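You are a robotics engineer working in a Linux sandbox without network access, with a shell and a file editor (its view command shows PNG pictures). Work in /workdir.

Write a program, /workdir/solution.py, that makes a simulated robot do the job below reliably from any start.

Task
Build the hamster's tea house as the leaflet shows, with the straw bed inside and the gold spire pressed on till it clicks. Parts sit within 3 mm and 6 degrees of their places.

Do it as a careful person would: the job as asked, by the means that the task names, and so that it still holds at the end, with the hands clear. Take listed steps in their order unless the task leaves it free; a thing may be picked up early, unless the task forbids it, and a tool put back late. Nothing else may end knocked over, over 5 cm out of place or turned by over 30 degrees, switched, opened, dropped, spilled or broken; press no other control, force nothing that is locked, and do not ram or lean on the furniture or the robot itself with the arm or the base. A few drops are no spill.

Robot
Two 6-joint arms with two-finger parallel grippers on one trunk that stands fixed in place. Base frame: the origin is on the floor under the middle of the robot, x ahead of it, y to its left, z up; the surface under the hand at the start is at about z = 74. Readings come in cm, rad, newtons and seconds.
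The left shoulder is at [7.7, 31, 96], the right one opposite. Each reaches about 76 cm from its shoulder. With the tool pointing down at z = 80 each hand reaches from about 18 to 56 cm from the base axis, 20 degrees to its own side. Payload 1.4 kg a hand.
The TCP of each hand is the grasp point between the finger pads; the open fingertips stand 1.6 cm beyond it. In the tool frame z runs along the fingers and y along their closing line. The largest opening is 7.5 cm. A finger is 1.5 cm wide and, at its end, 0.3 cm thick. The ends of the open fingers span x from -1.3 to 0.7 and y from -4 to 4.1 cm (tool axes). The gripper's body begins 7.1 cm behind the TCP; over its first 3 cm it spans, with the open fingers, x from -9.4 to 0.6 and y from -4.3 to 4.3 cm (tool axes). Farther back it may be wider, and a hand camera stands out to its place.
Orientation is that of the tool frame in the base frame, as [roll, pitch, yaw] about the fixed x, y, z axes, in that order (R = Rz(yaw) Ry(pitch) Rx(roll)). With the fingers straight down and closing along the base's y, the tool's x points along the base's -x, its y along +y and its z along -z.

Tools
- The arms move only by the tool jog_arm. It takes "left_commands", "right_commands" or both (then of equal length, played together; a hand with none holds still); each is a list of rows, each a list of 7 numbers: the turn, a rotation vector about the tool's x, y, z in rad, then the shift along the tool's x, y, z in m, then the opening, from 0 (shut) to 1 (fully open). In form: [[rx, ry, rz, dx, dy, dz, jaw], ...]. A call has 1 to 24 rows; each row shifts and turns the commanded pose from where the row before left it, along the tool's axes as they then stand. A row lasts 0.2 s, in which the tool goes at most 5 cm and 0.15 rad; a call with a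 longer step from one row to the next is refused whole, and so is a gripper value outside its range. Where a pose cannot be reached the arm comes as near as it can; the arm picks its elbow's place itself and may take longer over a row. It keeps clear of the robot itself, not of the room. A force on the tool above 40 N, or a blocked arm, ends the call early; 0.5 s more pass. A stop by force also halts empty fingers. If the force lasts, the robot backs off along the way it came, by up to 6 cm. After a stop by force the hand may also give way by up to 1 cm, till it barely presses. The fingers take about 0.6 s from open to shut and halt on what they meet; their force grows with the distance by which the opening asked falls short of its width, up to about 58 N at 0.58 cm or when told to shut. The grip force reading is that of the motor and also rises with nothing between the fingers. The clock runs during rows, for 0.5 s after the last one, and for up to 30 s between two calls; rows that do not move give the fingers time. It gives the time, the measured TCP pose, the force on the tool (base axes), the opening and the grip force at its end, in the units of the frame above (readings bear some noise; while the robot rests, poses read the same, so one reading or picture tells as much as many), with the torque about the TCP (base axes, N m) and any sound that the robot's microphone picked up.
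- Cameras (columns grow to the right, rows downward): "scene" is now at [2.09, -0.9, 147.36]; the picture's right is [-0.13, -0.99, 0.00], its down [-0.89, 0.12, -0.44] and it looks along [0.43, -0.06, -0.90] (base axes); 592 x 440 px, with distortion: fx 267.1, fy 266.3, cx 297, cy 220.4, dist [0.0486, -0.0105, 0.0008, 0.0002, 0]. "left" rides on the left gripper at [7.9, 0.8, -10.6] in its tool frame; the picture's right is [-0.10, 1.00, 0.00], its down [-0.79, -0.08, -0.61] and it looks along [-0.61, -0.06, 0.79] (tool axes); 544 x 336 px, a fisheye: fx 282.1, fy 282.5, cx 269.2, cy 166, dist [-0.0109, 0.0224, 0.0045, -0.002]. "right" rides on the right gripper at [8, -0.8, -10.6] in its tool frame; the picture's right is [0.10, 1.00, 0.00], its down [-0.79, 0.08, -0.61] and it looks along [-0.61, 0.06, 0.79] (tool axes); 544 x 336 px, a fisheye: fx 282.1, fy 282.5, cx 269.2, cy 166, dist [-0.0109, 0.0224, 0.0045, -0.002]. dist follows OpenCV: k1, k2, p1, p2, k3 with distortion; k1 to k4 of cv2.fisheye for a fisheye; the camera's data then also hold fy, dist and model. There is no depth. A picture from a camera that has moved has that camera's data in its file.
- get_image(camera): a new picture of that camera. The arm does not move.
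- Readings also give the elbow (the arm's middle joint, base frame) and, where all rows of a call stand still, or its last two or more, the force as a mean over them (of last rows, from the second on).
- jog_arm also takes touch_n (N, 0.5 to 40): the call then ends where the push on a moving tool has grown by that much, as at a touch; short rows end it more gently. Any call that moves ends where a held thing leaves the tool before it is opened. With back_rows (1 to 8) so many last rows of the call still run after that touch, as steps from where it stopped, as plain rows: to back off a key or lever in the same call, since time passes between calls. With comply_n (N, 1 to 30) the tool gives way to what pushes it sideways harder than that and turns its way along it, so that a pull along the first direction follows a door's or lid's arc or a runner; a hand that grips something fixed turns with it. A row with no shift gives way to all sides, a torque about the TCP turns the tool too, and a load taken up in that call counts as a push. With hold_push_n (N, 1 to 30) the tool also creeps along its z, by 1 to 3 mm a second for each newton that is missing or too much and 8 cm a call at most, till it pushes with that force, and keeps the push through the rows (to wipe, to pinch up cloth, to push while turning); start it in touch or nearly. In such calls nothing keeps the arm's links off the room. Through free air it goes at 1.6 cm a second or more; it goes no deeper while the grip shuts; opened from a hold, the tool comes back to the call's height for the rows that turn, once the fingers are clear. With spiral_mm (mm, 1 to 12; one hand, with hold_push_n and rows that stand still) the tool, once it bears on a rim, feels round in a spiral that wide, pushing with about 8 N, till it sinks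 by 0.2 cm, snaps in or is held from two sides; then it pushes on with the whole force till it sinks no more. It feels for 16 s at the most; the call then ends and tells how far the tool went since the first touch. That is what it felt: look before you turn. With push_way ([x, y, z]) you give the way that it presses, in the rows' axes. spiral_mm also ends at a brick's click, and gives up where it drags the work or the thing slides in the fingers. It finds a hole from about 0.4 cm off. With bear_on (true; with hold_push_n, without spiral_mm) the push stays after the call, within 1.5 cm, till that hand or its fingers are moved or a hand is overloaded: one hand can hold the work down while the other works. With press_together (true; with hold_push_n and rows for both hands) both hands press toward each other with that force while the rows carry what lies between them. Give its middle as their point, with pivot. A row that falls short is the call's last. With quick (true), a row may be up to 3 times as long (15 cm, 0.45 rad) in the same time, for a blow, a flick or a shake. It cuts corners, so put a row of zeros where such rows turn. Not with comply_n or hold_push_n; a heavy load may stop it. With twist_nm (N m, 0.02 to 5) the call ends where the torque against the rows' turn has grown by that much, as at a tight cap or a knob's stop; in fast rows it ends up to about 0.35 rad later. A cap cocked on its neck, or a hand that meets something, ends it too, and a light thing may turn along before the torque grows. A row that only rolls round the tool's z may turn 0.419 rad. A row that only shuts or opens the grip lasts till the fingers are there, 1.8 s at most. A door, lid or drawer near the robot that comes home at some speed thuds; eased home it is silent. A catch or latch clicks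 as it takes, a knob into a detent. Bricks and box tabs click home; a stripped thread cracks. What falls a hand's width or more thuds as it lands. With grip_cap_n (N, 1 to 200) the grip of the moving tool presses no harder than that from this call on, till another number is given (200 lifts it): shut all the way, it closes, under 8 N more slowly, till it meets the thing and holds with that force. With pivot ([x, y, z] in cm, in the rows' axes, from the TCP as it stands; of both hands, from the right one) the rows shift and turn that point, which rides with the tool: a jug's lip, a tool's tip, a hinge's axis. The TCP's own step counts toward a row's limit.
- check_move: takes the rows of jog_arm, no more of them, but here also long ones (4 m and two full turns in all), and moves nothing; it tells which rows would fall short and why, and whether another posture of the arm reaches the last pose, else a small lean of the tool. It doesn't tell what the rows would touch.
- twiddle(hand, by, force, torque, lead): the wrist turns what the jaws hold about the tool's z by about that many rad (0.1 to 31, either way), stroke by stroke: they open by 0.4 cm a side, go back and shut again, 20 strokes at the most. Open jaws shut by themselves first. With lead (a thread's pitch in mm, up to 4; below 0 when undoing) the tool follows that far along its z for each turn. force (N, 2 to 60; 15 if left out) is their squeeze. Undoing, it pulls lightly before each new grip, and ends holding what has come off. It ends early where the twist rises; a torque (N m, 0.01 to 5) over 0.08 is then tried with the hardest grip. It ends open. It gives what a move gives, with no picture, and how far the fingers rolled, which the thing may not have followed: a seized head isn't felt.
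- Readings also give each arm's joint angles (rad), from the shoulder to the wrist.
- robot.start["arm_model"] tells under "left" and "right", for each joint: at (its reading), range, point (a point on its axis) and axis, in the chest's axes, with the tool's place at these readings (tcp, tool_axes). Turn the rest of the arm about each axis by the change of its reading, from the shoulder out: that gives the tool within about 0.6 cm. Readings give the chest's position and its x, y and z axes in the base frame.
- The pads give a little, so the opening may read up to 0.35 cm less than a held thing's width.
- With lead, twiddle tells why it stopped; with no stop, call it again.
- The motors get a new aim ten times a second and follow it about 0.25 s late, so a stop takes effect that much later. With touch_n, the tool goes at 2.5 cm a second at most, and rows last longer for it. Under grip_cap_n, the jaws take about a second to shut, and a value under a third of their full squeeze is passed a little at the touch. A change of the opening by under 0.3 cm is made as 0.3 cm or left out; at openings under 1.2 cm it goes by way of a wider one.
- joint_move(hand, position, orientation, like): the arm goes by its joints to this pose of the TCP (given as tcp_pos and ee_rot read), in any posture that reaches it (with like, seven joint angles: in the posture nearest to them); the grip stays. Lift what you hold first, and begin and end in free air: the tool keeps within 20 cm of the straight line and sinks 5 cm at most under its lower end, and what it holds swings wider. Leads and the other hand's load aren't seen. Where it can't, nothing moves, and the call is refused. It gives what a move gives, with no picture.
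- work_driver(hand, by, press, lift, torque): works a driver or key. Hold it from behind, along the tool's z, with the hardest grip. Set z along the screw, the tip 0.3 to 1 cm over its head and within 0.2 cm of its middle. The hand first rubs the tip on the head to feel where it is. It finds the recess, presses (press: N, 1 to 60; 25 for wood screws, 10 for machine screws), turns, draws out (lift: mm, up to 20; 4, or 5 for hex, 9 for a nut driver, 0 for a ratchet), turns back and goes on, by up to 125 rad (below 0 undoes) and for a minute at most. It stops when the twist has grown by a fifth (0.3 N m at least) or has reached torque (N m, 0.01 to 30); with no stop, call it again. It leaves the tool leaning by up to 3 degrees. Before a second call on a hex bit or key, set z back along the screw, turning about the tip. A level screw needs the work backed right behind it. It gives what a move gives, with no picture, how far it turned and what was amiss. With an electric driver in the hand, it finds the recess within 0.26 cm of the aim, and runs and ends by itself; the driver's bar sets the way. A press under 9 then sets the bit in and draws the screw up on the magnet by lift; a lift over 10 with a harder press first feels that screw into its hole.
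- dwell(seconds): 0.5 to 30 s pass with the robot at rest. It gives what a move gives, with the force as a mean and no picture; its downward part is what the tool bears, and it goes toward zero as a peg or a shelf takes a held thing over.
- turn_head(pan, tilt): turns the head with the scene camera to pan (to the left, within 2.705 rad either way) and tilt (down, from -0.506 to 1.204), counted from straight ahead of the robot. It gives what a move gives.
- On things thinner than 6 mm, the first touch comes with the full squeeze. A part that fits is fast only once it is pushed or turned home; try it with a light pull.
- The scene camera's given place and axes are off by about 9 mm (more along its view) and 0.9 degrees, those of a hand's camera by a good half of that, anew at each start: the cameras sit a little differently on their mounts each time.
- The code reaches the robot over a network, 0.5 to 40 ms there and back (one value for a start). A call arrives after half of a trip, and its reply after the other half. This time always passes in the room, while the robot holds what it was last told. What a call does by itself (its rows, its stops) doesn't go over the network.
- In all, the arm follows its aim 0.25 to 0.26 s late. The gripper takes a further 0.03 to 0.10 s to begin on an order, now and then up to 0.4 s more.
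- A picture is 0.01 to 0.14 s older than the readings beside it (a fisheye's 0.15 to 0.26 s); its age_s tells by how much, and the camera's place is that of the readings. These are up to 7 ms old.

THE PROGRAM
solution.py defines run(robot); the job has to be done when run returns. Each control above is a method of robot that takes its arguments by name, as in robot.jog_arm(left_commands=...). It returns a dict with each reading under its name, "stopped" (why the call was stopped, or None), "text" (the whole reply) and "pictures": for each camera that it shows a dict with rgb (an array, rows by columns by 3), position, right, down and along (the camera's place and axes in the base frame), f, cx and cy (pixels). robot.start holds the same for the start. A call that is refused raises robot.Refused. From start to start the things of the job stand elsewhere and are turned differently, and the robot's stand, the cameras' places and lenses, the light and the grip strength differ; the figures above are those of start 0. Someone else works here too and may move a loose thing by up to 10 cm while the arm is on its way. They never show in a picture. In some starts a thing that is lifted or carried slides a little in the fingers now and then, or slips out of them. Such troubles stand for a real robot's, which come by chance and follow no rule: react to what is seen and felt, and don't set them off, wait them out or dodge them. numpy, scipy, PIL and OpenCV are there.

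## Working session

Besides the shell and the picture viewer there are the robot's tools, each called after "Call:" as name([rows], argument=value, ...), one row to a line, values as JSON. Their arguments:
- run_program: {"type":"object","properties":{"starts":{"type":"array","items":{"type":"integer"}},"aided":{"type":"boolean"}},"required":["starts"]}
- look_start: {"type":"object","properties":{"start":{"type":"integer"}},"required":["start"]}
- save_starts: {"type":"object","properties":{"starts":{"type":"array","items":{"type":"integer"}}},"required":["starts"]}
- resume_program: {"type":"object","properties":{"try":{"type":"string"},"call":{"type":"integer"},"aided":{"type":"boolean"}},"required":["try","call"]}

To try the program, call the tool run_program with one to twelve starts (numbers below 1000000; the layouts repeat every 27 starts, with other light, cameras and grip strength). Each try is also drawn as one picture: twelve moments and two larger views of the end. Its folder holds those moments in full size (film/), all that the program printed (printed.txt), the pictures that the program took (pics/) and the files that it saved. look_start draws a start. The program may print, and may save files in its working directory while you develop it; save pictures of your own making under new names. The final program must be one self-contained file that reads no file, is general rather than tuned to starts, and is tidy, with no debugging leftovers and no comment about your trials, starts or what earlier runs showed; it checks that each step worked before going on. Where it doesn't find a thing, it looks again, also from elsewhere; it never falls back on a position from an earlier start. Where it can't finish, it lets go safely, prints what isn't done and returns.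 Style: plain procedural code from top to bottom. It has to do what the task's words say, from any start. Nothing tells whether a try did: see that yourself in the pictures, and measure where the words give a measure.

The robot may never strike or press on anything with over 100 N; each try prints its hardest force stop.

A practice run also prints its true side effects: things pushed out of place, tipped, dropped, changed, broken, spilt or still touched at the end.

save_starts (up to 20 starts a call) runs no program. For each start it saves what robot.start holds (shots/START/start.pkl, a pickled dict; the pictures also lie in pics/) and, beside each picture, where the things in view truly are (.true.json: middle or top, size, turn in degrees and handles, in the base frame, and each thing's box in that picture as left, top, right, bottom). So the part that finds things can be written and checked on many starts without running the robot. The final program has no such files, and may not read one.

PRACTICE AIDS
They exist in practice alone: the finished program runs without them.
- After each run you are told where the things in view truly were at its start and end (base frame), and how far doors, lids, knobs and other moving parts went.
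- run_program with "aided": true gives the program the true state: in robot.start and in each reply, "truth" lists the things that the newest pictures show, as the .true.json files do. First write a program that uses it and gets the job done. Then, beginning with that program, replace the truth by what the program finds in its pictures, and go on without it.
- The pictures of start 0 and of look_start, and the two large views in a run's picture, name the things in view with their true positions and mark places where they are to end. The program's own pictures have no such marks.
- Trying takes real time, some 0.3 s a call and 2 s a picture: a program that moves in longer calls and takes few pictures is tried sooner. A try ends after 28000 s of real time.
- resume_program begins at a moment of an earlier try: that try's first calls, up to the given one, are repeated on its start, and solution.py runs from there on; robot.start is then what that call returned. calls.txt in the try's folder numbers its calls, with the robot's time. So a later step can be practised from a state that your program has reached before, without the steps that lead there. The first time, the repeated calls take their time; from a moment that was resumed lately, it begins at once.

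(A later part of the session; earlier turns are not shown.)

```bash
cd /workdir; cat src/p1*.py src/p2*.py src/p3*.py
```

```text
"""Builds the hamster's tea house.

Lengths are in cm. The board's frame has its origin on the mat under the middle of the house's floor, x away from
the robot and z up. Cameras and parts are located by fitting the edges of the kit's solids to the pictures.
"""
import cv2
import numpy as np
from scipy.ndimage import gaussian_filter1d
from scipy.spatial import ConvexHull
from scipy.spatial.distance import cdist
from scipy.spatial.transform import Rotation

X, Y, Z = np.eye(3)
DOWN = np.diag([-1.0, 1, -1])
S = {}  # the robot, its arms and what is known of the things on the table


# ---------------------------------------------------------------- turns and the arms' geometry

def rotm(turn):
    angle = np.linalg.norm(turn) + 1e-12
    x, y, z = np.asarray(turn) / angle
    cross = np.array([[0, -z, y], [z, 0, -x], [-y, x, 0]])
    return np.eye(3) + np.sin(angle) * cross + (1 - np.cos(angle)) * cross @ cross


def rotv(R):
    return Rotation.from_matrix(R).as_rotvec()


def rx(a):
    return np.array([[1, 0, 0], [0, np.cos(a), -np.sin(a)], [0, np.sin(a), np.cos(a)]])


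def ry(a):
    return np.array([[np.cos(a), 0, np.sin(a)], [0, 1, 0], [-np.sin(a), 0, np.cos(a)]])


def rz(a):
    return np.array([[np.cos(a), -np.sin(a), 0], [np.sin(a), np.cos(a), 0], [0, 0, 1]])


def unit(vector):
    return vector / (np.linalg.norm(vector) + 1e-12)


def degrees_between(a, b):
    return np.degrees(np.arccos(np.clip(unit(a) @ unit(b), -1, 1)))


def chain(outer, inner):
    """The pose (R, t) that is `inner` in the frame of `outer`."""
    return outer[0] @ inner[0], inner[1] @ outer[0].T + outer[1]


def undo(pose):
    return pose[0].T, -pose[0].T @ pose[1]


def lifted(pose, height):
    return pose[0], pose[1] + height * Z


UPPER, FORE, CRANK, WRIST, TIP = 26.4, np.hypot(24.5, 6), np.arctan2(6, 24.5), 7.4, np.array([4.4, 0, 16.63])
Q_LOW = np.array([-2.5, -1.5, 0.45, -1.53, -1.5, -2.05])
Q_HIGH = np.array([2.5, 2.05, 3.0, 1.53, 1.5, 2.05])


def links(q):
    """Shoulder, elbow, the two wrist joints and the TCP from the arm's foot, with the wrist's and the tool's axes."""
    pan = rz(q[0])
    shoulder = 2 * pan[:, 0]
    elbow = shoulder + UPPER * pan @ ry(q[1])[:, 2]
    pitch_joint = elbow + FORE * pan @ ry(q[1] + q[2] - CRANK)[:, 2]
    wrist = pan @ ry(q[1] + q[2] + q[3] - np.pi)
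    yaw_joint = pitch_joint - WRIST * wrist[:, 2]
    R = wrist @ rx(q[4]) @ rz(q[5]) @ DOWN
    return shoulder, elbow, pitch_joint, yaw_joint, yaw_joint + R @ TIP, wrist, R


def forward(q):
    *_, t, _, R = links(q)
    return R, t


def inverse(R, t):
    """Joint angles for a tool pose, or for many, and how much farther the arm could stretch."""
    x, y, z = (t - R @ TIP).T
    pan, turn = np.arctan2(y, x), (R @ DOWN).T
    ahead, aside = np.cos(pan) * turn[:, 0] + np.sin(pan) * turn[:, 1], np.cos(pan) * turn[:, 1] - np.sin(pan) * turn[:, 0]
    pitch = np.arctan2(ahead[2], turn[2, 2])
    out, up = np.hypot(x, y) - 2 + WRIST * np.sin(pitch), z + WRIST * np.cos(pitch)
    span = np.hypot(out, up)
    elbow = np.arccos(np.clip((span ** 2 - UPPER ** 2 - FORE ** 2) / (2 * UPPER * FORE), -1, 1))
    lean = np.arctan2(out, up) - np.arctan2(FORE * np.sin(elbow), UPPER + FORE * np.cos(elbow))
    q = [pan, lean, elbow + CRANK, pitch + np.pi - lean - elbow - CRANK,
         -np.arcsin(np.clip(aside[2], -1, 1)), np.arctan2(aside[0], aside[1])]
    return np.array(q).T, UPPER + FORE - span


# ---------------------------------------------------------------- solids and rays

ANY, GREEN, WOOD, RED, DARK, GREY, GOLD, STRAW, BROWN, MOSS, WHITE, HAND = range(12)


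def box(x0, x1, y0, y1, z0, z1):
    return np.array([[x, y, z] for x in (x0, x1) for y in (y0, y1) for z in (z0, z1)], float)


def stack(*levels, at=(0, 0)):
    """Corners of a solid with rectangular sections (half x, half y, z)."""
    return np.array([[at[0] + i * a, at[1] + j * b, z] for a, b, z in levels for i in (-1, 1) for j in (-1, 1)], float)


def lathe(*levels, at=(0, 0), n=16):
    """Corners of a solid with round sections (radius, z)."""
    turn = (np.arange(n) + 0.5) * 2 * np.pi / n
    return np.array([[at[0] + r * np.cos(a), at[1] + r * np.sin(a), z] for r, z in levels for a in turn])


def shape(pieces):
    """Planes and edges of convex pieces (corners, colour); a colour may be given per axis."""
    planes, colours, edges, sides, first = [], [], [], [], 0
    for corners, colour in pieces:
        hull = ConvexHull(corners)
        eq = hull.equations
        face = np.argmax(np.abs(eq[:, None] - eq[None]).max(2) < 1e-4, axis=1)
        own = eq[np.unique(face)]
        planes.append(own)
        colours.append(np.broadcast_to(colour, 3)[np.abs(own[:, :3]).argmax(1)])
        for i, near in enumerate(hull.neighbors):
            for k, j in enumerate(near):
                if face[i] < face[j]:
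                    edges.append(np.delete(hull.simplices[i], k) + first)
                    sides.append([eq[i, :3], eq[j, :3]])
        first += len(corners)
    return dict(points=np.vstack([corners for corners, _ in pieces]), edges=np.array(edges), sides=np.array(sides),
                planes=planes, colours=colours, faces=np.vstack(planes), first=np.cumsum([0] + [len(p) for p in planes[:-1]]),
                lo=np.array([c.min(0) for c, _ in pieces]), hi=np.array([c.max(0) for c, _ in pieces]))


def outside(model, points):
    """How far at least each point lies outside a model."""
    beyond = points @ model['faces'][:, :3].T + model['faces'][:, 3]
    return np.maximum.reduceat(beyond, model['first'], axis=1).min(1)


def skin(model, spacing):
    """Points spread over a model's edges and faces."""
    points = [np.linspace(a, b, int(np.linalg.norm(b - a) / spacing) + 2) for a, b in model['points'][model['edges']]]
    for lo, hi, planes in zip(model['lo'], model['hi'], model['planes']):
        grid = np.meshgrid(*[np.linspace(a, b, int((b - a) / spacing) + 2) for a, b in zip(lo, hi)])
        grid = np.stack(grid, -1).reshape(-1, 3)
        depth = (grid @ planes[:, :3].T + planes[:, 3]).max(1)
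        points.append(grid[(depth < 1e-6) & (depth > -0.7 * spacing)])
    points = np.vstack(points)
    return points[np.unique(np.round(points / (0.6 * spacing)), axis=0, return_index=True)[1]]


def node(R=None, t=(0, 0, 0), model=None, parent=None):
    """A thing or a camera with its pose, in the board's frame or in its parent's."""
    return dict(R=np.eye(3) if R is None else np.array(R), t=np.array(t, float), model=model, parent=parent)


def world(thing):
    own = thing['R'], thing['t']
    return own if thing['parent'] is None else chain(world(thing['parent']), own)


def attach(thing, parent):
    """Makes a thing ride on another, or on none, without moving it."""
    thing['R'], thing['t'] = world(thing) if parent is None else chain(undo(world(parent)), world(thing))
    thing['parent'] = parent


def slab(eye, rays, lo, hi):
    """Which rays pass through which boxes."""
    with np.errstate(divide='ignore', invalid='ignore'):
        a, b = (lo - eye)[None] / rays[:, None], (hi - eye)[None] / rays[:, None]
    return np.maximum(np.minimum(a, b).max(2), 0) <= np.maximum(a, b).min(2)


def cast(things, eye, rays):
    """Distance, colour, normal and thing's number of what each ray meets first."""
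    far, colour = np.full(len(rays), 1e3), np.zeros(len(rays), int)
    normal, which = np.zeros((len(rays), 3)), np.full(len(rays), -1)
    for number, thing in enumerate(things):
        R, t = world(thing)
        m, e, d = thing['model'], (eye - t) @ R, rays @ R
        near = np.flatnonzero(slab(e, d, m['lo'].min(0)[None], m['hi'].max(0)[None])[:, 0])
        through = slab(e, d[near], m['lo'], m['hi'])
        for k in np.flatnonzero(through.any(0)):
            i, planes = near[through[:, k]], m['planes'][k]
            slope = d[i] @ planes[:, :3].T + 1e-12
            reach = -(planes[:, :3] @ e + planes[:, 3]) / slope
            enter = np.where(slope < 0, reach, -1e9)
            face, dist = enter.argmax(1), enter.max(1)
            hit = (dist > 0) & (dist <= np.where(slope > 0, reach, 1e9).min(1)) & (dist < far[i])
            i, face = i[hit], face[hit]
            far[i], colour[i], which[i] = dist[hit], m['colours'][k][face], number
            normal[i] = planes[face, :3] @ R.T
    return far, colour, normal, which


# ---------------------------------------------------------------- cameras and colours

def bend(lens, angle):
    """Picture radius, in focal lengths, of a ray at this angle from the camera's axis."""
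    k = lens['dist']
    if lens['model'] == 'fisheye':
        return angle * (1 + k[0] * angle ** 2 + k[1] * angle ** 4 + k[2] * angle ** 6 + k[3] * angle ** 8)
    r = np.tan(np.minimum(angle, 1.1))
    return r * (1 + k[0] * r ** 2 + k[1] * r ** 4)


def project(view, points):
    R, t = world(view)
    local, lens = (points - t) @ R, view['lens']
    r = np.hypot(local[..., 0], local[..., 1]) + 1e-9
    scale = bend(lens, np.minimum(np.arctan2(r, local[..., 2]), 1.5)) / r
    return local[..., :2] * scale[..., None] * [lens['f'], lens['fy']] + [lens['cx'], lens['cy']]


def rays_of(view, pixels):
    lens = view['lens']
    flat = (np.asarray(pixels, float) - [lens['cx'], lens['cy']]) / [lens['f'], lens['fy']]
    r = np.hypot(flat[..., 0], flat[..., 1]) + 1e-9
    table = np.linspace(0, 1.5 if lens['model'] == 'fisheye' else 1.1, 600)
    angle = np.interp(r, bend(lens, table), table)
    local = np.concatenate([flat * (np.sin(angle) / r)[..., None], np.cos(angle)[..., None]], -1)
    return local @ world(view)[0].T


def inside(view, pixels, margin=3):
    rows, columns = view['rgb'].shape[:2]
    return ((pixels >= margin) & (pixels <= [columns - 1 - margin, rows - 1 - margin])).all(-1)


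def lookup(image, pixels):
    pixels = pixels.astype(np.float32)
    return cv2.remap(image, pixels[..., 0], pixels[..., 1], cv2.INTER_LINEAR, borderMode=cv2.BORDER_REPLICATE)


def ramp(value, zero, one):
    return np.clip((value - zero) / (one - zero), 0, 1)


def colour_maps(rgb):
    """How well each pixel fits each of the kit's colours, from 0 to 1."""
    r, g, b = np.moveaxis(cv2.GaussianBlur(rgb, (0, 0), 0.7), 2, 0)
    warm, blue, light = np.log((r + 8) / (g + 8)), np.log((b + 8) / (g + 8)), np.maximum(r, g)
    maps = np.zeros((HAND + 1,) + r.shape, np.float32)
    maps[GREEN] = ramp(warm, -0.07, -0.18) * ramp(blue, -0.62, -0.45)
    maps[WOOD] = ramp(warm, -0.06, 0.03) * ramp(warm, 0.62, 0.42) * ramp(blue, -0.12, -0.25) * ramp(light, 35, 75)
    maps[RED] = ramp(warm, 0.5, 0.9)
    maps[DARK] = ramp(light, 100, 45) * (1 - maps[GREEN])
    maps[GREY] = ramp(np.abs(warm - 0.04), 0.25, 0.13) * ramp(np.abs(blue), 0.35, 0.2) * ramp(light, 190, 150)
    maps[GOLD] = ramp(-blue - warm, 0.4, 0.68) * np.maximum(ramp(warm, 0.1, 0.2), ramp(blue, -0.7, -1.05)) * ramp(warm, 0.8, 0.6)
    maps[STRAW] = ramp(blue, -0.45, -0.65) * ramp(warm + 0.35 * blue, -0.04, -0.12) * ramp(warm, -0.25, -0.12)
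    maps[BROWN] = ramp(warm, 0.3, 0.5) * ramp(warm, 1.2, 0.9)
    maps[MOSS] = ramp(warm, -0.15, -0.35) * ramp(blue, -0.35, -0.55)
    maps[WHITE] = ramp(blue, -0.22, -0.12) * ramp(light, 100, 140)
    maps[HAND] = ramp(light, 105, 70) * ramp(warm, -0.25, -0.1) * ramp(warm, 0.7, 0.5)
    return maps


# ---------------------------------------------------------------- fitting edges

def outline(view, things, wanted, spacing=4.0):
    """Points on the visible edges of the wanted things, with their normals in the picture and the colours beside them."""
    eye, parts = world(view)[1], []
    for number, thing in enumerate(things):
        if not any(thing is w for w in wanted):
            continue
        R, t = world(thing)
        m = thing['model']
        a, b = (m['points'][m['edges'][:, k]] @ R.T + t for k in (0, 1))
        facing = np.einsum('ekc,ec->ek', m['sides'] @ R.T, eye - a) > 0
        sharp = (m['sides'][:, 0] * m['sides'][:, 1]).sum(1) < 0.88
        seen = np.flatnonzero(facing.any(1) & (sharp | ~facing.all(1)))
        curve = project(view, a[seen, None] + (b - a)[seen, None] * np.linspace(0, 1, 5)[:, None])
        length = np.linalg.norm(np.diff(curve, axis=1), axis=2).sum(1)
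        count = np.where(length > 1.5, np.clip(np.round(length / spacing), 1, 60), 0).astype(int)
        edge = np.repeat(seen, count)
        share = (np.arange(count.sum()) - np.repeat(np.cumsum(count) - count, count) + 0.5) / np.repeat(count, count)
        parts.append((a[edge] + (b - a)[edge] * share[:, None], (b - a)[edge], np.full(len(edge), number), edge, share))
    point, along, number, edge, share = (np.concatenate(column) for column in zip(*parts))
    pixel = project(view, point)
    tangent = project(view, point + along * 1e-3) - pixel
    tangent /= np.linalg.norm(tangent, axis=1)[:, None] + 1e-12
    lines = dict(point=point, number=number, edge=edge, share=share, pixel=pixel, normal=tangent[:, ::-1] * [1, -1])
    lines = {key: value[inside(view, pixel, 4)] for key, value in lines.items()}
    steps = np.array([-0.4, 0.4, -1.8, 1.8, -4.5, 4.5])
    probes = lines['pixel'][:, None] + lines['normal'][:, None] * steps[:, None]
    far, colour, normal, which = cast(things, eye, rays_of(view, probes.reshape(-1, 2)))
    far, colour, which = (v.reshape(-1, 6) for v in (far, colour, which))
    normal = normal.reshape(-1, 6, 3)
    depth = np.linalg.norm(lines['point'] - eye, axis=1)[:, None]
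    own = (which[:, :2] == lines['number'][:, None]) & (np.abs(far[:, :2] - depth) < 0.25 + 0.01 * depth)
    differ = ((colour[:, 0] != colour[:, 1]) | ((normal[:, 0] * normal[:, 1]).sum(1) < 0.88)
              | (np.abs(far[:, 0] - far[:, 1]) > 0.5))
    held = np.array([thing['parent'] is not None for thing in things])[lines['number']]
    colour[:, :2] = np.where(held[:, None] & (colour[:, :2] == BROWN), colour[:, 2:4], colour[:, :2])  # a wall's thin rim
    keep = own.any(1) & (far[:, :2] > depth - 0.6).all(1) & differ & (colour[:, :2] == colour[:, 2:4]).all(1)
    keep &= (colour != HAND).all(1) | (own & (colour[:, :2] == HAND)).any(1)
    lines['colour'] = colour[:, :2]
    lines['faint'] = held & (np.sort(colour[:, :2]) == (ANY, WOOD)).all(1)  # wood that may be seen against the table's
    return {key: value[keep] for key, value in lines.items()}


def edge_scores(view, lines, reach):
    """For each line, how much each half-pixel step along it looks like its edge, and the edge's finer place there."""
    steps = np.arange(-2 * reach - 4, 2 * reach + 5) / 2
    normal = lines['normal'][:, None]
    pixels = lines['pixel'][:, None] + normal * steps[:, None]
    profile = sum(lookup(view['rgb'], pixels + normal[..., ::-1] * [k, -k]) for k in (-1, 0, 1)) / 3
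    profile = gaussian_filter1d(profile, 1.0, axis=1)
    slope = np.linalg.norm(profile[:, 2:] - profile[:, :-2], axis=2)
    before, here, after = slope[:, 2:-4], slope[:, 3:-3], slope[:, 4:-2]
    finer = steps[4:-4] + 0.25 * np.clip((before - after) / np.minimum(before - 2 * here + after, -1e-6), -1, 1)
< truncated 34 characters >nt'], 3, 1)[:, None] * here / (profile[:, 4:-4].max(2) + 25)
    strength = ramp(contrast, 0.03, 0.16) * (here >= before) * (here > after)
    change = np.zeros_like(here)
    for colour in range(1, HAND + 1):
        for side, sign in ((0, 1), (1, -1)):
            i = np.flatnonzero(lines['colour'][:, side] == colour)
            if len(i):
                fits = lookup(view['maps'][colour], pixels[i])
                change[i] += sign * (fits[:, :-8] - fits[:, 8:])
    change[(lines['colour'] != ANY).all(1)] *= 0.65
    change[lines['colour'][:, 0] == lines['colour'][:, 1]] = 0.15
    return strength * np.clip(change, 0.5 * lines['faint'][:, None], 1) * inside(view, pixels[:, 4:-4], 2), finer


def leeway(shift, turn):
    """The spread of a pose that may be off by so many cm and degrees along each axis."""
    return np.diag(np.r_[np.broadcast_to(shift, 3), np.radians(np.broadcast_to(turn, 3))])


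def loosen(thing, spread, pivot):
    """Lets a fit move a thing within a spread round a pivot, both given in its parent's frame."""
    thing['prior'], thing['step'] = (thing['R'], thing['t'], np.array(pivot, float), spread), np.zeros(6)
    thing['cover'] = spread @ spread.T
    return thing


def set_step(thing, step):
    R, t, pivot, spread = thing['prior']
    move = spread @ step
    turn = rotm(move[3:])
    thing['step'], thing['R'], thing['t'] = step, turn @ R, pivot + turn @ (t - pivot) + move[:3]


def carries(carrier, thing):
    return thing is not None and (thing is carrier or carries(carrier, thing['parent']))


def line_slopes(view, things, lines, free):
    """How far each line's edge moves in the picture for a step of each free thing."""
    pull = np.stack([((project(view, lines['point'] + 1e-3 * axis) - lines['pixel']) * lines['normal']).sum(1)
                     for axis in np.eye(3)], 1) * 1e3
    blocks = []
    for mover in free:
        R, t = world(mover['parent'] or node())
        _, _, pivot, spread = mover['prior']
        sign = np.array([carries(mover, thing) for thing in things], float)[lines['number']] - carries(mover, view)
        lever = lines['point'] - t - R @ (pivot + spread[:3] @ mover['step'])
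        blocks.append(sign[:, None] * np.hstack([pull @ R, np.cross(lever, pull) @ R]) @ spread)
    return np.hstack(blocks)


def gather(jobs, free, reach, spacing):
    """Edge evidence of all jobs (view, things in it, things to use)."""
    found = []
    for job, (view, things, wanted) in enumerate(jobs):
        lines = outline(view, things, wanted, spacing)
        if len(lines['point']):
            lines['score'], lines['finer'] = edge_scores(view, lines, reach)
            lines['slopes'] = line_slopes(view, things, lines, free)
            lines['job'] = np.full(len(lines['point']), job)
            found.append(lines)
    return {key: np.concatenate([lines[key] for lines in found]) for key in found[0]} if found else None


def search(lines, start, reach):
    """The step that brings most lines onto edges, by narrowing random trials."""
    dice = np.random.default_rng(0)
    pick = dice.permutation(np.flatnonzero(lines['colour'][:, 0] != lines['colour'][:, 1]))[:500]
    if len(pick) < 6:
        return np.zeros_like(start)
    slopes, rows = lines['slopes'][pick], np.arange(len(pick))
    size = len(start)
    mean = np.zeros(size)
    cover = np.linalg.inv(np.eye(size) + slopes.T @ slopes / len(pick) / (0.45 * reach) ** 2)
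    for blur in np.geomspace(max(reach / 5, 1.5), 1.0, 6):
        smooth = np.pad(gaussian_filter1d(lines['score'][pick], 2 * blur, axis=1, mode='constant'), ((0, 0), (1, 1)))
        smooth = np.minimum(smooth * 5 * blur, 1)
        trials = mean + dice.standard_normal((900, size)) @ np.linalg.cholesky(cover + 1e-9 * np.eye(size)).T
        at = np.clip(np.round(2 * (trials @ slopes.T + reach)) + 1, 0, smooth.shape[1] - 1).astype(int)
        merit = smooth[rows, at].mean(1) - 0.004 * ((trials + start) ** 2).sum(1)
        best = trials[np.argsort(-merit)[:45]]
        mean, cover = best.mean(0), 1.2 * np.cov(best.T) + 0.03 * cover
    return mean


def settle(lines, start, step, widths):
    """Weighted least squares onto the nearest good edge of each line."""
    slopes, rows = lines['slopes'], np.arange(len(lines['slopes']))
    for width in widths:
        miss = lines['finer'] - (slopes @ step)[:, None]
        weight = lines['score'] / (1 + (miss / width) ** 2) ** 2
        best = weight.argmax(1)
        weight = weight[rows, best] / max(width, 0.8) ** 2
        firm = slopes.T @ (slopes * weight[:, None]) + np.eye(len(start))
        step = np.linalg.solve(firm, slopes.T @ (weight * lines['finer'][rows, best]) - start)
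    lines['miss'] = lines['finer'][rows, best] - slopes @ step
    lines['weight'] = weight
    lines['met'] = (lines['score'][rows, best] > 0.2) & (np.abs(lines['miss']) < 1.2)
    lines['clear'] = lines['colour'][:, 0] != lines['colour'][:, 1]
    return step, firm


def fit(jobs, free, reach=12, spacing=4.0):
    """Moves the free things till the models' edges lie on the pictures'. Gives the lines of the last round."""
    lines = None
    for span in [r for r in (reach, reach // 2) if r > 5] + [4, 3]:
        lines = gather(jobs, free, span, spacing if span < 5 else 1.5 * spacing)
        if lines is None:
            break
        start = np.concatenate([thing['step'] for thing in free])
        step = search(lines, start, span) if span > 5 else np.zeros_like(start)
        step, firm = settle(lines, start, step, (2.5, 2, 1.5, 1.5) if span > 3 else (1.2, 1.0, 0.8, 0.8))
        cover = np.linalg.inv(firm)
        for k, thing in enumerate(free):
            set_step(thing, (start + step)[6 * k:6 * k + 6])
            thing['cover'] = thing['prior'][3] @ cover[6 * k:6 * k + 6, 6 * k:6 * k + 6] @ thing['prior'][3].T
    return lines


# ---------------------------------------------------------------- the kit

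SIGNS = (-1, 1)
MAT, TABLE_TOP, MAT_HEIGHT = (15.0, 39.0), -1.7, 75.7
POST_HOLDERS = [(11.8, 18 + 5.8 * k, 1.0) for k in range(4)]
PAPER_HOLDER, DOOR_HOLDER = (5.2, 30, 0), (-0.8, 21.5, 0)
WINDOW_HOLDERS, RAIL_HOLDERS = [(-8.2, 22.5, 0), (-8.2, 33.5, 0)], [(-2.5, -32.5, 0), (-8, -32.5, 0)]
FRONT, MIDDLE, BACK, SIDE, VERANDA, DECK = -2.7, 1.5, 5.7, 5.4, -6.7, 1.2


def hole(half, z, at):
    return stack((half, half, z - 0.01), (half, half, z + 0.003), at=at), DARK


def board_model():
    """The mat with the floor's jig and the parts' holders."""
    pieces = [(box(-MAT[0], MAT[0], -MAT[1], MAT[1], TABLE_TOP, 0), GREEN)]
    slots = ([(at, 4.2, 0.24) for at in (PAPER_HOLDER, DOOR_HOLDER)] + [(at, 2.5, 0.24) for at in WINDOW_HOLDERS]
             + [(at, 2.3, 0.35) for at in RAIL_HOLDERS])
    for s in SIGNS:
        pieces += [(box(s * 7.76, s * 8.94, -2.4, 2.4, 0, 1), WOOD), (box(-2.4, 2.4, s * 7.66, s * 8.84, 0, 1), WOOD)]
        for (x, y, _), half, gap in slots:
            pieces.append((box(x + s * gap, x + s * (gap + 0.5), y - half, y + half, 0, 1.07), WOOD))
    for at in POST_HOLDERS:
        pieces += [(stack((1.3, 1.3, 0), (1.3, 1.3, 0.96), at=at), WOOD), hole(0.5, 0.96, at)]
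    return shape(pieces)


def floor_model():
    pieces = [(box(-7.7, 7.7, -7.6, 7.6, 0, DECK), (DARK, DARK, WOOD))]
    for s in SIGNS:
        pieces += [hole(0.51, DECK, (x, s * SIDE)) for x in (FRONT, BACK)]
        pieces += [hole(0.32, DECK, (VERANDA, s * y)) for y in (3.3, 6.7)]
        pieces += [(box(MIDDLE + s * 2.3, MIDDLE + s * 2.7, -3.3, 3.3, DECK, 1.5), WOOD),
                   (box(MIDDLE - 2.3, MIDDLE + 2.3, s * 2.9, s * 3.3, DECK, 1.5), WOOD)]
    return shape(pieces)


def post_model():
    """A post stands on its shoulder, at z = 0."""
    corner = np.vstack([box(0.23, 0.9, 0.23, 0.9, 0, 6.9), box(0.37, 0.9, 0.37, 0.9, 6.9, 7.2)[1::2]])
    return shape([(corner * [i, j, 1], RED) for i in SIGNS for j in SIGNS]
                 + [(stack((0.5, 0.5, 0), (0.5, 0.5, 6.9), (0.36, 0.36, 7.2)), (ANY, ANY, RED)),
                    (lathe((0.3, 7.2), (0.3, 8.05), (0.18, 8.2)), WOOD),
                    (stack((0.46, 0.46, 0), (0.46, 0.46, -0.8), (0.3, 0.3, -1)), WOOD)])


def wall_model(half):
    return shape([(box(-0.18, 0.18, -half, half, 0, 7.1), (WOOD, BROWN, BROWN))])


def rail_model():
    return shape([(box(-0.3, 0.3, -2.3, 2.3, 2.83, 3.6), RED), (box(-0.18, 0.18, -1.4, 1.4, 1.7, 2.1), RED)]
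                 + [(stack((0.3, 0.3, 0), (0.3, 0.3, 2.83), at=(0, 1.7 * s)), RED) for s in SIGNS])


def wide_roof_model():
    return shape([(stack((6.9, 8.1, 0), (6.9, 8.1, 0.4), (5.4, 6.6, 1.2)), GREY),
                  (stack((2, 2, 1.2), (2, 2, 2.6), (1.8, 1.8, 2.9)), WOOD)]
                 + [(lathe((0.36, 1.19), (0.36, 1.203), at=(4.2 * i, SIDE * j), n=8), DARK) for i in SIGNS for j in SIGNS])


def storey_model():
    walls = [(box(2.04, 2.5, -2.5, 2.5, 0, 3.6) @ rz(k * np.pi / 2), RED) for k in range(4)]
    panes = [(box(2.49, 2.51, s * 0.14, s * 1.57, 0.88, 2.72) @ rz(k * np.pi / 2), ANY) for k in range(4) for s in SIGNS]
    return shape(walls + panes)


def top_roof_model():
    return shape([(stack((1.8, 1.8, 0), (2, 2, 0.2), (2, 2, 0.8)), ANY),
                  (stack((4.2, 4.2, 0.8), (4.2, 4.2, 1.1), (1.08, 1.08, 2.8)), GREY),
                  (lathe((0.92, 2.8), (0.92, 4.2)), RED), (lathe((0.31, 4.2), (0.31, 4.95), (0.2, 5.1)), WOOD)])


def spire_model():
    return shape([(lathe((0.75, 0), (0.75, 1.15), (0.43, 2.16), (0.03, 3.2)), GOLD)])


def bed_model():
    return shape([(box(-1.73, 1.73, -2.8, 2.8, 0.22, 1.2), STRAW), (stack((2, 2.6, 0), (2.2, 2.8, 0.22)), ANY)]
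                 + [(box(1.73 * s, 2.22 * s, -2.8, 2.8, 0.22, 1.2), MOSS) for s in SIGNS])


def holds_of(grips):
    """All ways for the tool to point at the grips: its turns in the part's frame, with each grip's point, width and dislike."""
    holds = []
    for point, axis, width, dislike in grips:
        for closing in (axis, -axis):
            for angle in np.radians(np.arange(0, 360, 7.5)):
                along = rotm(closing * angle) @ (X if axis[2] else -Z)
                holds.append((np.array([np.cross(closing, along), closing, along]).T, point, width, dislike))
    return [np.array(column, float) for column in zip(*holds)]


def kind(name, model, colour, turns, bites, grips, rests, holders=(), entry=0.0, rocks=(), pins=0.0):
    """A sort of part, which looks alike in so many turns about its z and meets a seat first at its own height `entry`.
    A grip is a point, a closing axis, a width and a dislike; the fingertips reach beyond the point by one of the bites.
    A rest is a way to lie on the table, with its number of like turns. Holders are seats where it can wait.
    Let go at one of the tilts in `rocks`, it settles upright. Beside its seat's mouth, `pins` may stand this high."""
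    lo, hi = model['lo'].min(0), model['hi'].max(0)
    return dict(name=name, model=model, colour=colour, turns=turns, bites=bites, holds=holds_of(grips), rests=rests,
                holders=[(np.eye(3), np.array(at, float)) for at in holders], entry=entry * Z, rocks=rocks, pins=pins,
                skin=skin(model, 0.8), sole=skin(model, np.linalg.norm(hi - lo) / 28),
                middle=(lo + hi) / 2, radius=np.linalg.norm(hi - lo) / 2, span=hi[:2].max())


def wall_kind(half):
    grips = [((0, y, 6.2), X, 0.36, abs(y) / 5) for y in np.linspace(1.7 - half, half - 1.7, 5)]
    return kind('wall', wall_model(half), WOOD, 2, (1.2,), grips, SLENDER,
                [PAPER_HOLDER, DOOR_HOLDER] + WINDOW_HOLDERS, pins=1.0)


UPRIGHT, LYING = np.eye(3), ry(np.pi / 2)
SLENDER = [(LYING, 1), (UPRIGHT, 2)]  # it may land on its feet, but it is only ever stood up in a holder
POST_HOLES = [(BACK, -SIDE, DECK), (FRONT, -SIDE, DECK), (BACK, SIDE, DECK), (FRONT, SIDE, DECK)]
BED = kind('bed', bed_model(), STRAW, 2, (0.45, 0.3, 0.15),
           [((0, y, 1.0), X, 4.4, abs(y) / 2) for y in (0, -1.1, 1.1, -2, 2)]
           + [((x, 0, 1.0), Y, 5.6, abs(x) / 2) for x in (0, -0.8, 0.8, -1.5, 1.5)], [(UPRIGHT, 2)],
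           rocks=[0.6 * X, 0.6 * Y])
POST = kind('post', post_model(), RED, 4, (1.5, 0.6), [((0, 0, 5.4), axis, 1.8, 0) for axis in (X, Y)], SLENDER,
            POST_HOLDERS + POST_HOLES, entry=-1.0)
LONG_WALL, SHORT_WALL = wall_kind(4.85), wall_kind(3.65)
RAIL = kind('railing', rail_model(), RED, 2, (1.0, 0.6), [((0, 0, 3.2), X, 0.6, 0), ((0, 0, 3.2), Y, 4.6, 2)], SLENDER,
            RAIL_HOLDERS)
WIDE_ROOF = kind('wide roof', wide_roof_model(), GREY, 2, (0.7, 0.5, 0.3), [((0, 0, 2.3), axis, 4.0, 0) for axis in (X, Y)],
                 [(UPRIGHT, 2)], entry=0.65)
STOREY = kind('storey', storey_model(), RED, 4, (1.2, 0.6), [((0, 0, 2.2), axis, 5.0, 0) for axis in (X, Y)],
              [(UPRIGHT, 4), (LYING, 1)], rocks=[0.26 * Y])
TOP_ROOF = kind('pointed roof', top_roof_model(), GREY, 4, (0.6, 0.45, 0.3),
                [((0, 0, 3.7), rz(k * np.pi / 8)[0], 1.8, 0) for k in range(8)], [(UPRIGHT, 4)])
SPIRE = kind('spire', spire_model(), GOLD, 12, (0.55, 0.4, 0.25),
             [((0, 0, 0.9), rz(k * np.pi / 6)[1], 1.5, 0) for k in range(6)],
             [(UPRIGHT, 12), (ry(1.88), 1), (LYING, 1)], rocks=[0.35 * Y])

TABLE = shape([(box(-19, 62, -70, 60, -5, TABLE_TOP), ANY)])
ROOM_WALL = shape([(box(-80, 80, -90, -67, -2, 90), ANY)])
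LEAFLET = shape([(np.array([[x + k, y, z] for y in (-21.2, 21.2) for x, z in ((0, 0), (15.1, 26)) for k in (0, 0.3)]), WHITE)])
HOUSE = shape([(box(FRONT - 1, BACK + 1, -SIDE - 1, SIDE + 1, 0, 18), ANY), (box(-7, MIDDLE + 6.9, -8.1, 8.1, 0, 9), ANY)])
# The trunk and the head's mast in the robot's frame, with the margin that the arms keep from them.
TRUNK = shape([(box(-30, 17.7, -43, 43, 50, 91.5), ANY), (box(-30, 6, -7, 7, 50, 150), ANY)])
CHEST = shape([(box(-30, 14.7, -41, 41, 50, 89.7), HAND)])


def leaflet_space(half):
    """The space that the leaning leaflet and its stand take up."""
    return shape([(np.array([[x, y, z] for y in (-half, half) for x, z in ((-0.6, 0), (14.5, 27), (25, 27), (25, 0))]), ANY)])


def finger_model(*levels, side):
    """A finger from sections (front x, back x, thickness, z) in the tool's frame, with the jaws shut."""
    sections = [[[x, 0, z], [back, 0, z], [x, side * thick, z], [back, side * thick / 2, z]] for x, back, thick, z in levels]
    return shape([(np.array(a + b), HAND) for a, b in zip(sections, sections[1:])])


FINGER_END = 1.55
FINGERS = [finger_model((0.58, -0.68, 0.27, FINGER_END), (0.74, -2.8, 0.63, -1.41), (1.05, -5.1, 1.82, -5.1), side=s)
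           for s in SIGNS]
KNUCKLES = [finger_model((1, -7, 1.9, -5.1), (1, -9.2, 2.3, -5.8), (1, -9.2, 2.3, -6.7), side=s) for s in SIGNS]
WEB = finger_model((-1, -2.1, 0.8, -0.1), (-2, -3.7, 1.4, -1.8), (-3, -5.4, 2, -3), (-4, -9.3, 2.6, -4.5), (-4, -9.3, 2.6, -5.5), side=1)
PALM = shape([(box(-9.3, 0.6, -4.3, 4.3, -8.7, -6.7), HAND), (lathe((3, -8.7), (3, -19), at=(-4.4, 0), n=8), HAND)])
FINGER_SKIN = np.vstack([skin(FINGERS[1], 0.5), skin(KNUCKLES[1], 1.2), skin(WEB, 0.9)])
PALM_SKIN = skin(PALM, 1.5)
```

```bash
cd /workdir; cat src/p4*.py src/dev.py
```

```text
# ---------------------------------------------------------------- where the hands truly are

FRICTION = np.array([10, 24, 19, 18, 16, 16]) * 1e-3  # how far a joint trails its command
# An arm's faults: joint offsets, the place of its foot, the tool's turn and shift, and the sag of four joints.
FAULTS = np.r_[[0.04] * 6, [1.5] * 3, [0.01] * 3, [0.3] * 3, [0.015] * 4]
DRIFT = np.r_[[0.003] * 6, [0.04] * 3, [0.002] * 3, [0.03] * 3, [0] * 4]


class Trouble(Exception):
    """A step has not worked."""


def read_pose(reply, name):
    return Rotation.from_euler('xyz', reply[name + '_ee_rot']).as_matrix(), np.array(reply[name + '_tcp_pos'], float)


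def camera_pose(picture):
    axes = np.array([picture['right'], picture['down'], picture['along']]).T
    return Rotation.from_matrix(axes).as_matrix(), np.array(picture['position'], float)


def new_arm(start, name, side):
    foot = np.array([6, 30 * side, 96.0])
    R, t = read_pose(start, name)
    q = inverse(R, t - foot)[0]
    tool = node()
    return dict(name=name, side=side, foot=foot, q=q, aim=(R, t - foot), push=np.zeros(6), jaw=1.0, held=None,
                width=0.0, lag=np.array([FRICTION, FRICTION]), stick=1.3 * np.array([FRICTION, FRICTION]),
                fault=np.zeros(19), doubt=np.diag(FAULTS ** 2), tool=tool, seen_at=q, barred=[],
                eye=node(*chain(undo((R, t)), camera_pose(start['pictures'][name])), parent=tool),
                fingers=[node(model=m, parent=tool) for m in FINGERS],
                body=[node(model=m, parent=tool) for m in KNUCKLES + [PALM]])


def other(arm):
    return S['arms'][arm is S['arms'][0]]


def free_arms():
    return [arm for arm in S['arms'] if arm['held'] is None]


def bending(q, fault):
    _, lean, elbow, wrist, swing, _ = q.T
    fore, pitch, none = np.sin(lean + elbow - CRANK), lean + elbow + wrist, 0 * lean
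    levers = [none, np.sin(lean) + 0.7 * fore, fore, np.sin(pitch), np.sin(swing) * np.cos(pitch), none]
    return fault[:6] + np.array(levers).T * [0, *fault[15:], 0]


def tool_pose(arm, q, fault=None):
    """The tool's pose in the board's frame at these joint readings."""
    fault = arm['fault'] if fault is None else fault
    R, t = forward(q + bending(q, fault))
    return R @ rotm(fault[9:12]), arm['foot'] + fault[6:9] + t + R @ fault[12:15]


def joints_for(arm, pose):
    """The joint readings that put the tool in a pose, and the room (about cm) that is left to the arm's limits."""
    fault = arm['fault']
    R = pose[0] @ rotm(-fault[9:12])
    bent, stretch = inverse(R, pose[1] - R @ fault[12:15] - arm['foot'] - fault[6:9])
    q = bent - bending(bent - bending(bent, fault), fault)
    return q, np.minimum(stretch, 20 * np.minimum(q - Q_LOW, Q_HIGH - q).min(-1))


def difference(goal, pose, point=np.zeros(3)):
    """The shift of a point of the tool, and the turn, that lead from a pose to the goal."""
    return np.r_[goal[1] - pose[1] + (goal[0] - pose[0]) @ point, rotv(goal[0] @ pose[0].T)]


def uncertainty(arm):
    """How the tool's pose depends on the faults, the faults' covariance after the last moves, and the pose's."""
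    q, fault = arm['q'], arm['fault']
    pose = tool_pose(arm, q)
    slopes = np.array([difference(tool_pose(arm, q, fault + 1e-4 * axis), pose) for axis in np.eye(19)]).T * 1e4
    doubt = arm['doubt'] + np.diag(DRIFT ** 2) * np.clip(np.abs(q - arm['seen_at']).max() * 5, 0.3, 1.5)
    return slopes, doubt, slopes @ doubt @ slopes.T


def learn(arm):
    """Takes the tool's pose, as just fitted to a picture, into the estimate of the arm's faults (a Kalman step)."""
    slopes, doubt, expected = uncertainty(arm)
    gain = doubt @ slopes.T @ np.linalg.inv(expected)
    for _ in range(3):
        arm['fault'] = arm['fault'] + gain @ difference(world(arm['tool']), tool_pose(arm, arm['q']))
    arm['doubt'] = doubt - gain @ slopes @ doubt + gain @ arm['tool']['cover'] @ gain.T
    arm['seen_at'] = arm['q']


def take_readings(reply):
    S['reply'] = reply
    for arm in S['arms']:
        R, t = read_pose(reply, arm['name'])
        arm['q'] = inverse(R, t - arm['foot'])[0]
        arm['tool']['R'], arm['tool']['t'] = tool_pose(arm, arm['q'])
        arm['gap'] = reply[arm['name'] + '_finger_gap']
        for piece, side in zip(arm['fingers'] + arm['body'], SIGNS * 2):
            piece['t'] = side * arm['gap'] / 2 * Y


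# ---------------------------------------------------------------- moving the arms

def holding(arm):
    return -0.45 < arm['gap'] - arm['width'] < 0.25 and arm['gap'] > 0.12


def anchor(arm):
    """Sets the commanded pose to where the arm is. After that it is known, as rows only ever add to it."""
    R, t = forward(arm['q'])
    try:
        take_readings(S['robot'].joint_move(hand=arm['name'], position=(t + arm['foot']).tolist(),
                                            orientation=Rotation.from_matrix(R).as_euler('xyz').tolist(),
                                            like=list(S['reply'][arm['name'] + '_joint angles'])))
    except S['robot'].Refused:
        return
    arm['aim'], arm['push'] = (R, t), np.zeros(6)


def command(arm, targets, **options):
    """Sends joint targets, a row or more for each. Tells whether they were all played."""
    rows = []
    R0, t0 = arm['aim']
    for q in targets:
        R, t = forward(np.clip(q, Q_LOW, Q_HIGH))
        count = int(max(np.linalg.norm(rotv(R0.T @ R)) / 0.145, np.linalg.norm(t - t0) / 4.8)) + 1
        for left in range(count, 0, -1):  # the robot takes rows to four decimals
            turn, shift = np.round(rotv(R0.T @ R) / left, 4), np.round((t - t0) @ R0 / left / 100, 4)
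            rows.append([*turn.tolist(), *shift.tolist(), float(arm['jaw'])])
            R0, t0 = R0 @ rotm(turn), t0 + R0 @ shift * 100
    for first in range(0, len(rows), 24):
        reply = S['robot'].jog_arm(**{arm['name'] + '_commands': rows[first:first + 24]}, **options)
        take_readings(reply)
        S['heard'] += str(reply.get('heard'))
        if reply['stopped'] or 'out of reach' in reply['text']:
            log('STOP', arm['name'], reply['stopped'], [l for l in reply['text'].split('\n') if 'reach' in l])  #D
            arm['aim'] = forward(arm['q'])
            anchor(arm)
            break
    else:
        arm['aim'] = R0, t0
    if arm['held'] is not None and not holding(arm):
        raise Trouble('the %s has slipped from the fingers' % arm['held']['kind']['name'])
    return arm['aim'][1] is t0


def lag_for(arm, step):
    return np.sign(step) * np.where(step > 0, arm['lag'][1], arm['lag'][0])


def follow(arm, path):
    """Runs through a path of joint readings, each joint led by as much as it trails."""
    targets, last, lead, run_up = [], arm['q'], np.zeros(6), np.zeros(6)
    for q in path:
        step = q - last
        run_up = np.where(step * run_up > 0, run_up + step, step)
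        lead = np.where(np.abs(run_up) > 2e-3, lag_for(arm, step), 0)
        targets.append(q + lead)
        last = q
    if not command(arm, targets + targets[-1:] * 2 + [path[-1]]):
        return False
    for j in np.flatnonzero(np.abs(run_up) > 0.03):
        way = int(run_up[j] > 0)
        trailed = (targets[-1][j] - arm['q'][j]) * np.sign(run_up[j])
        arm['lag'][way, j] += 0.4 * (np.clip(trailed, 0.3 * FRICTION[j], 1.7 * FRICTION[j]) - arm['lag'][way, j])
    arm['push'] = np.zeros(6)
    log(arm['name'], 'follow', len(path), 'dq', ((arm['q'] - path[-1]) * 1e3).round(), 't', arm['tool']['t'].round(2))  #D
    return True


def rest(arm, rows=2):
    """Takes the strain off the joints, so that they stand still."""
    arm['push'] = np.zeros(6)
    return command(arm, [arm['q']] * rows)


def set_jaws(arm, opening, **options):
    arm['jaw'] = min(opening / 7.5, 1.0)
    arm['push'] = np.zeros(6)
    command(arm, [arm['q']] * (5 if opening else 11), **options)


def joint_slopes(arm, point):
    """How a point of the tool shifts, and how the tool turns, with each joint."""
    pose = tool_pose(arm, arm['q'])
    return np.array([difference(tool_pose(arm, arm['q'] + 1e-4 * axis), pose, point) for axis in np.eye(6)]).T * 1e4


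def joint_step(arm, goal, point, slack):
    """The step of as few and as light joints as will bring a point of the tool within slack of the goal.
    Slack is sideways (cm), along the shoulder's arc (cm of height), in lean and in yaw (degrees)."""
    pose, slopes = tool_pose(arm, arm['q']), joint_slopes(arm, point)
    scale = np.diag([slack[0], slack[0], 0, *np.radians([slack[2], slack[2], slack[3]])])
    scale[:, 2] = slopes[:, 1] / slopes[2, 1] * slack[1]
    slopes, miss = np.linalg.solve(scale, slopes), np.linalg.solve(scale, difference(goal, pose, point))
    step = np.zeros(6)
    if np.abs(miss).max() > 1:
        for joints in ([1], [3, 4], [3, 4, 5], [1, 3, 4, 5], [0, 1, 3, 4, 5], [1, 2, 3, 4, 5], [0, 1, 2, 3, 4, 5]):
            step[:] = 0
            step[joints] = np.linalg.lstsq(slopes[:, joints], miss, rcond=None)[0]
            if np.abs(miss - slopes @ step).max() < 0.75:
                break
        effect = np.abs(slopes * step).max(0)
        step[effect < min(0.4, effect.max())] = 0
    log('    miss', miss.round(1), 'step', (step * 1e3).round(), 'push', (arm['push'] * 1e3).round())  #D
    return step


def nudge(arm, step, hardest):
    """Commands a small step. A joint that friction has held back gets pushed a little harder each time."""
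    way = np.sign(step)
    push = np.where(way == np.sign(arm['push']), np.abs(arm['push']) + 2e-3, 0.8 * np.abs(lag_for(arm, step)))
    arm['push'] = way * np.minimum(push, hardest * FRICTION)
    if not command(arm, [arm['q'] + step + arm['push']] * 2):
        raise Trouble('the arm was stopped')


def tap(arm, step):
    """Moves joints by a small step with a short pulse, which ends before a joint that breaks free can run on."""
    before, way = arm['q'], np.sign(step)
    step = np.abs(step) * 0.014 / max(np.abs(step).max(), 0.014)
    sides = (way > 0).astype(int), np.arange(6)
    arm['push'] = np.zeros(6)
    if not command(arm, [before + way * (arm['stick'][sides] + step / 0.5), before]):
        raise Trouble('the arm was stopped')
    short = np.clip(step - way * (arm['q'] - before), -0.006, 0.006) * np.abs(way)
    arm['stick'][sides] = np.clip(arm['stick'][sides] + 0.8 * short, 0.5 * FRICTION, 3 * FRICTION)


def trim(arm, goal, point, slack, tries=12):
    """Brings a point of the tool to rest within slack of the goal, in free air."""
    arm['stick'][1, 1] = min(arm['stick'][1, 1], 1.8 * FRICTION[1])  # too hard a tap downward would strike what is below
    for _ in range(tries):
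        step = joint_step(arm, goal, point, slack)
        if not step.any():
            return True
        if np.abs(step).max() < 0.03:
            tap(arm, step)
        elif not follow(arm, [arm['q'] + step * share for share in (0.4, 0.8, 1)]):
            raise Trouble('the arm was stopped')
    return False


# ---- development aids (never in the final file)
import time, pickle, io, base64, os, traceback
np.set_printoptions(precision=2, suppress=True, linewidth=200)
DEV = dict(n=0, rec=[], t=0, t0=time.time(), cpu0=time.process_time(), out=None, snaps=True, dir='.')
def log(*a):
    if DEV['out'] is None: DEV['out'] = open(os.path.join(DEV['dir'], 'log.txt'), 'w')
    DEV['out'].write('[%d] ' % DEV['n'] + ' '.join('%.2f' % x if isinstance(x, (float, np.floating)) else str(x) for x in a) + '\n'); DEV['out'].flush()
def _names():
    out = {}
    for k, v in globals().items():
        if k.isupper() and k not in ('S', 'DEV'):
                out[k] = v
                if 'model' in v: out[k + '.model'] = v['model']
            elif isinstance(v, list) and v and isinstance(v[0], dict):
                for i, w in enumerate(v): out['%s.%d' % (k, i)] = w
    return out
def dumps(x):
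    ids = {id(v): k for k, v in _names().items()}
    class P(pickle.Pickler):
        def persistent_id(s, o): return ids.get(id(o))
    b = io.BytesIO(); P(b).dump(x); return b.getvalue()
def loads(b):
    names = _names()
    class U(pickle.Unpickler):
        def persistent_load(s, k): return names[k]
    return U(io.BytesIO(b)).load()
def slim(r):
    r = {k: v for k, v in r.items() if k not in ('arm_model',)}
    r['pictures'] = {c: {k: v for k, v in p.items() if k != 'rgb'} for c, p in (r.get('pictures') or {}).items()}
    return r
def checkpoint(label):
    log('=====', label, 'robot t', DEV['t'], 'real', time.time() - DEV['t0'], 'cpu', time.process_time() - DEV['cpu0'])
    if DEV['snaps']:
        st = {k: v for k, v in S.items() if k not in ('robot', 'views')}; st['reply'] = slim(st['reply'])
        open(os.path.join(DEV['dir'], 'ck_%04d.pkl' % DEV['n']), 'wb').write(dumps(st))
        flush()
def flush():
    if DEV.get('looks'): pickle.dump(DEV['looks'], open(os.path.join(DEV['dir'], 'looks.pkl'), 'wb'))
    if DEV['rec']: pickle.dump(DEV['rec'], open(os.path.join(DEV['dir'], 'rec.pkl'), 'wb'))
class Recorder:
    def __init__(s, robot):
        s.r = robot; s.start = robot.start; s.Refused = robot.Refused
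        DEV['rec'].append((DEV['n'], 'start', {}, slim(robot.start)))
    def __getattr__(s, name):
        def call(**k):
            DEV['n'] += 1
            if time.time() - DEV['t0'] > DEV.get('limit', 3300): raise TimeoutError('dev limit')
            try: r = getattr(s.r, name)(**k)
            except s.Refused as e:
                DEV['rec'].append((DEV['n'], name, k, str(e))); log('REFUSED', name, e); raise
            DEV['rec'].append((DEV['n'], name, k, slim(r))); DEV['t'] = r.get('t', DEV['t'])
            if r.get('truth'): DEV['truth'] = r['truth']
            return r
        return call
def overlay(view, lines, job=0, sc=2):
    im = cv2.resize(np.clip(view['rgb'], 0, 255).astype('u1')[..., ::-1], None, fx=sc, fy=sc, interpolation=cv2.INTER_CUBIC)
    if lines is not None:
        for i in np.flatnonzero(lines['job'] == job) if 'job' in lines else range(len(lines['pixel'])):
            p = (lines['pixel'][i] + .5) * sc - .5
            c = (255, 255, 0) if 'met' not in lines else (0, 255, 0) if lines['met'][i] else (255, 0, 255) if lines['clear'][i] else (255, 100, 0)
            cv2.circle(im, (int(round(p[0] * 16)), int(round(p[1] * 16))), 14, c, -1, cv2.LINE_AA, 4)
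    return im[::-1, ::-1].copy() if view['lens']['model'] == 'fisheye' else im
def snap(views, lines, label=''):
    if DEV['snaps']:
        DEV.setdefault('looks', []).append((DEV['n'], [world(v) for v in views], [(t['kind']['name'] if 'kind' in t else '', *world(t), t['parent'] is not None) for t in sights()], dict(S['gain'])))
        for j, v in enumerate(views):
            cv2.imwrite(os.path.join(DEV['dir'], 'o_%04d_%s%d.jpg' % (DEV['n'], label, j)), overlay(v, lines, j), [1, 80])
def show(pose):
    return 't %s r %s' % (pose[1].round(2), np.degrees(rotv(pose[0])).round(1))
```

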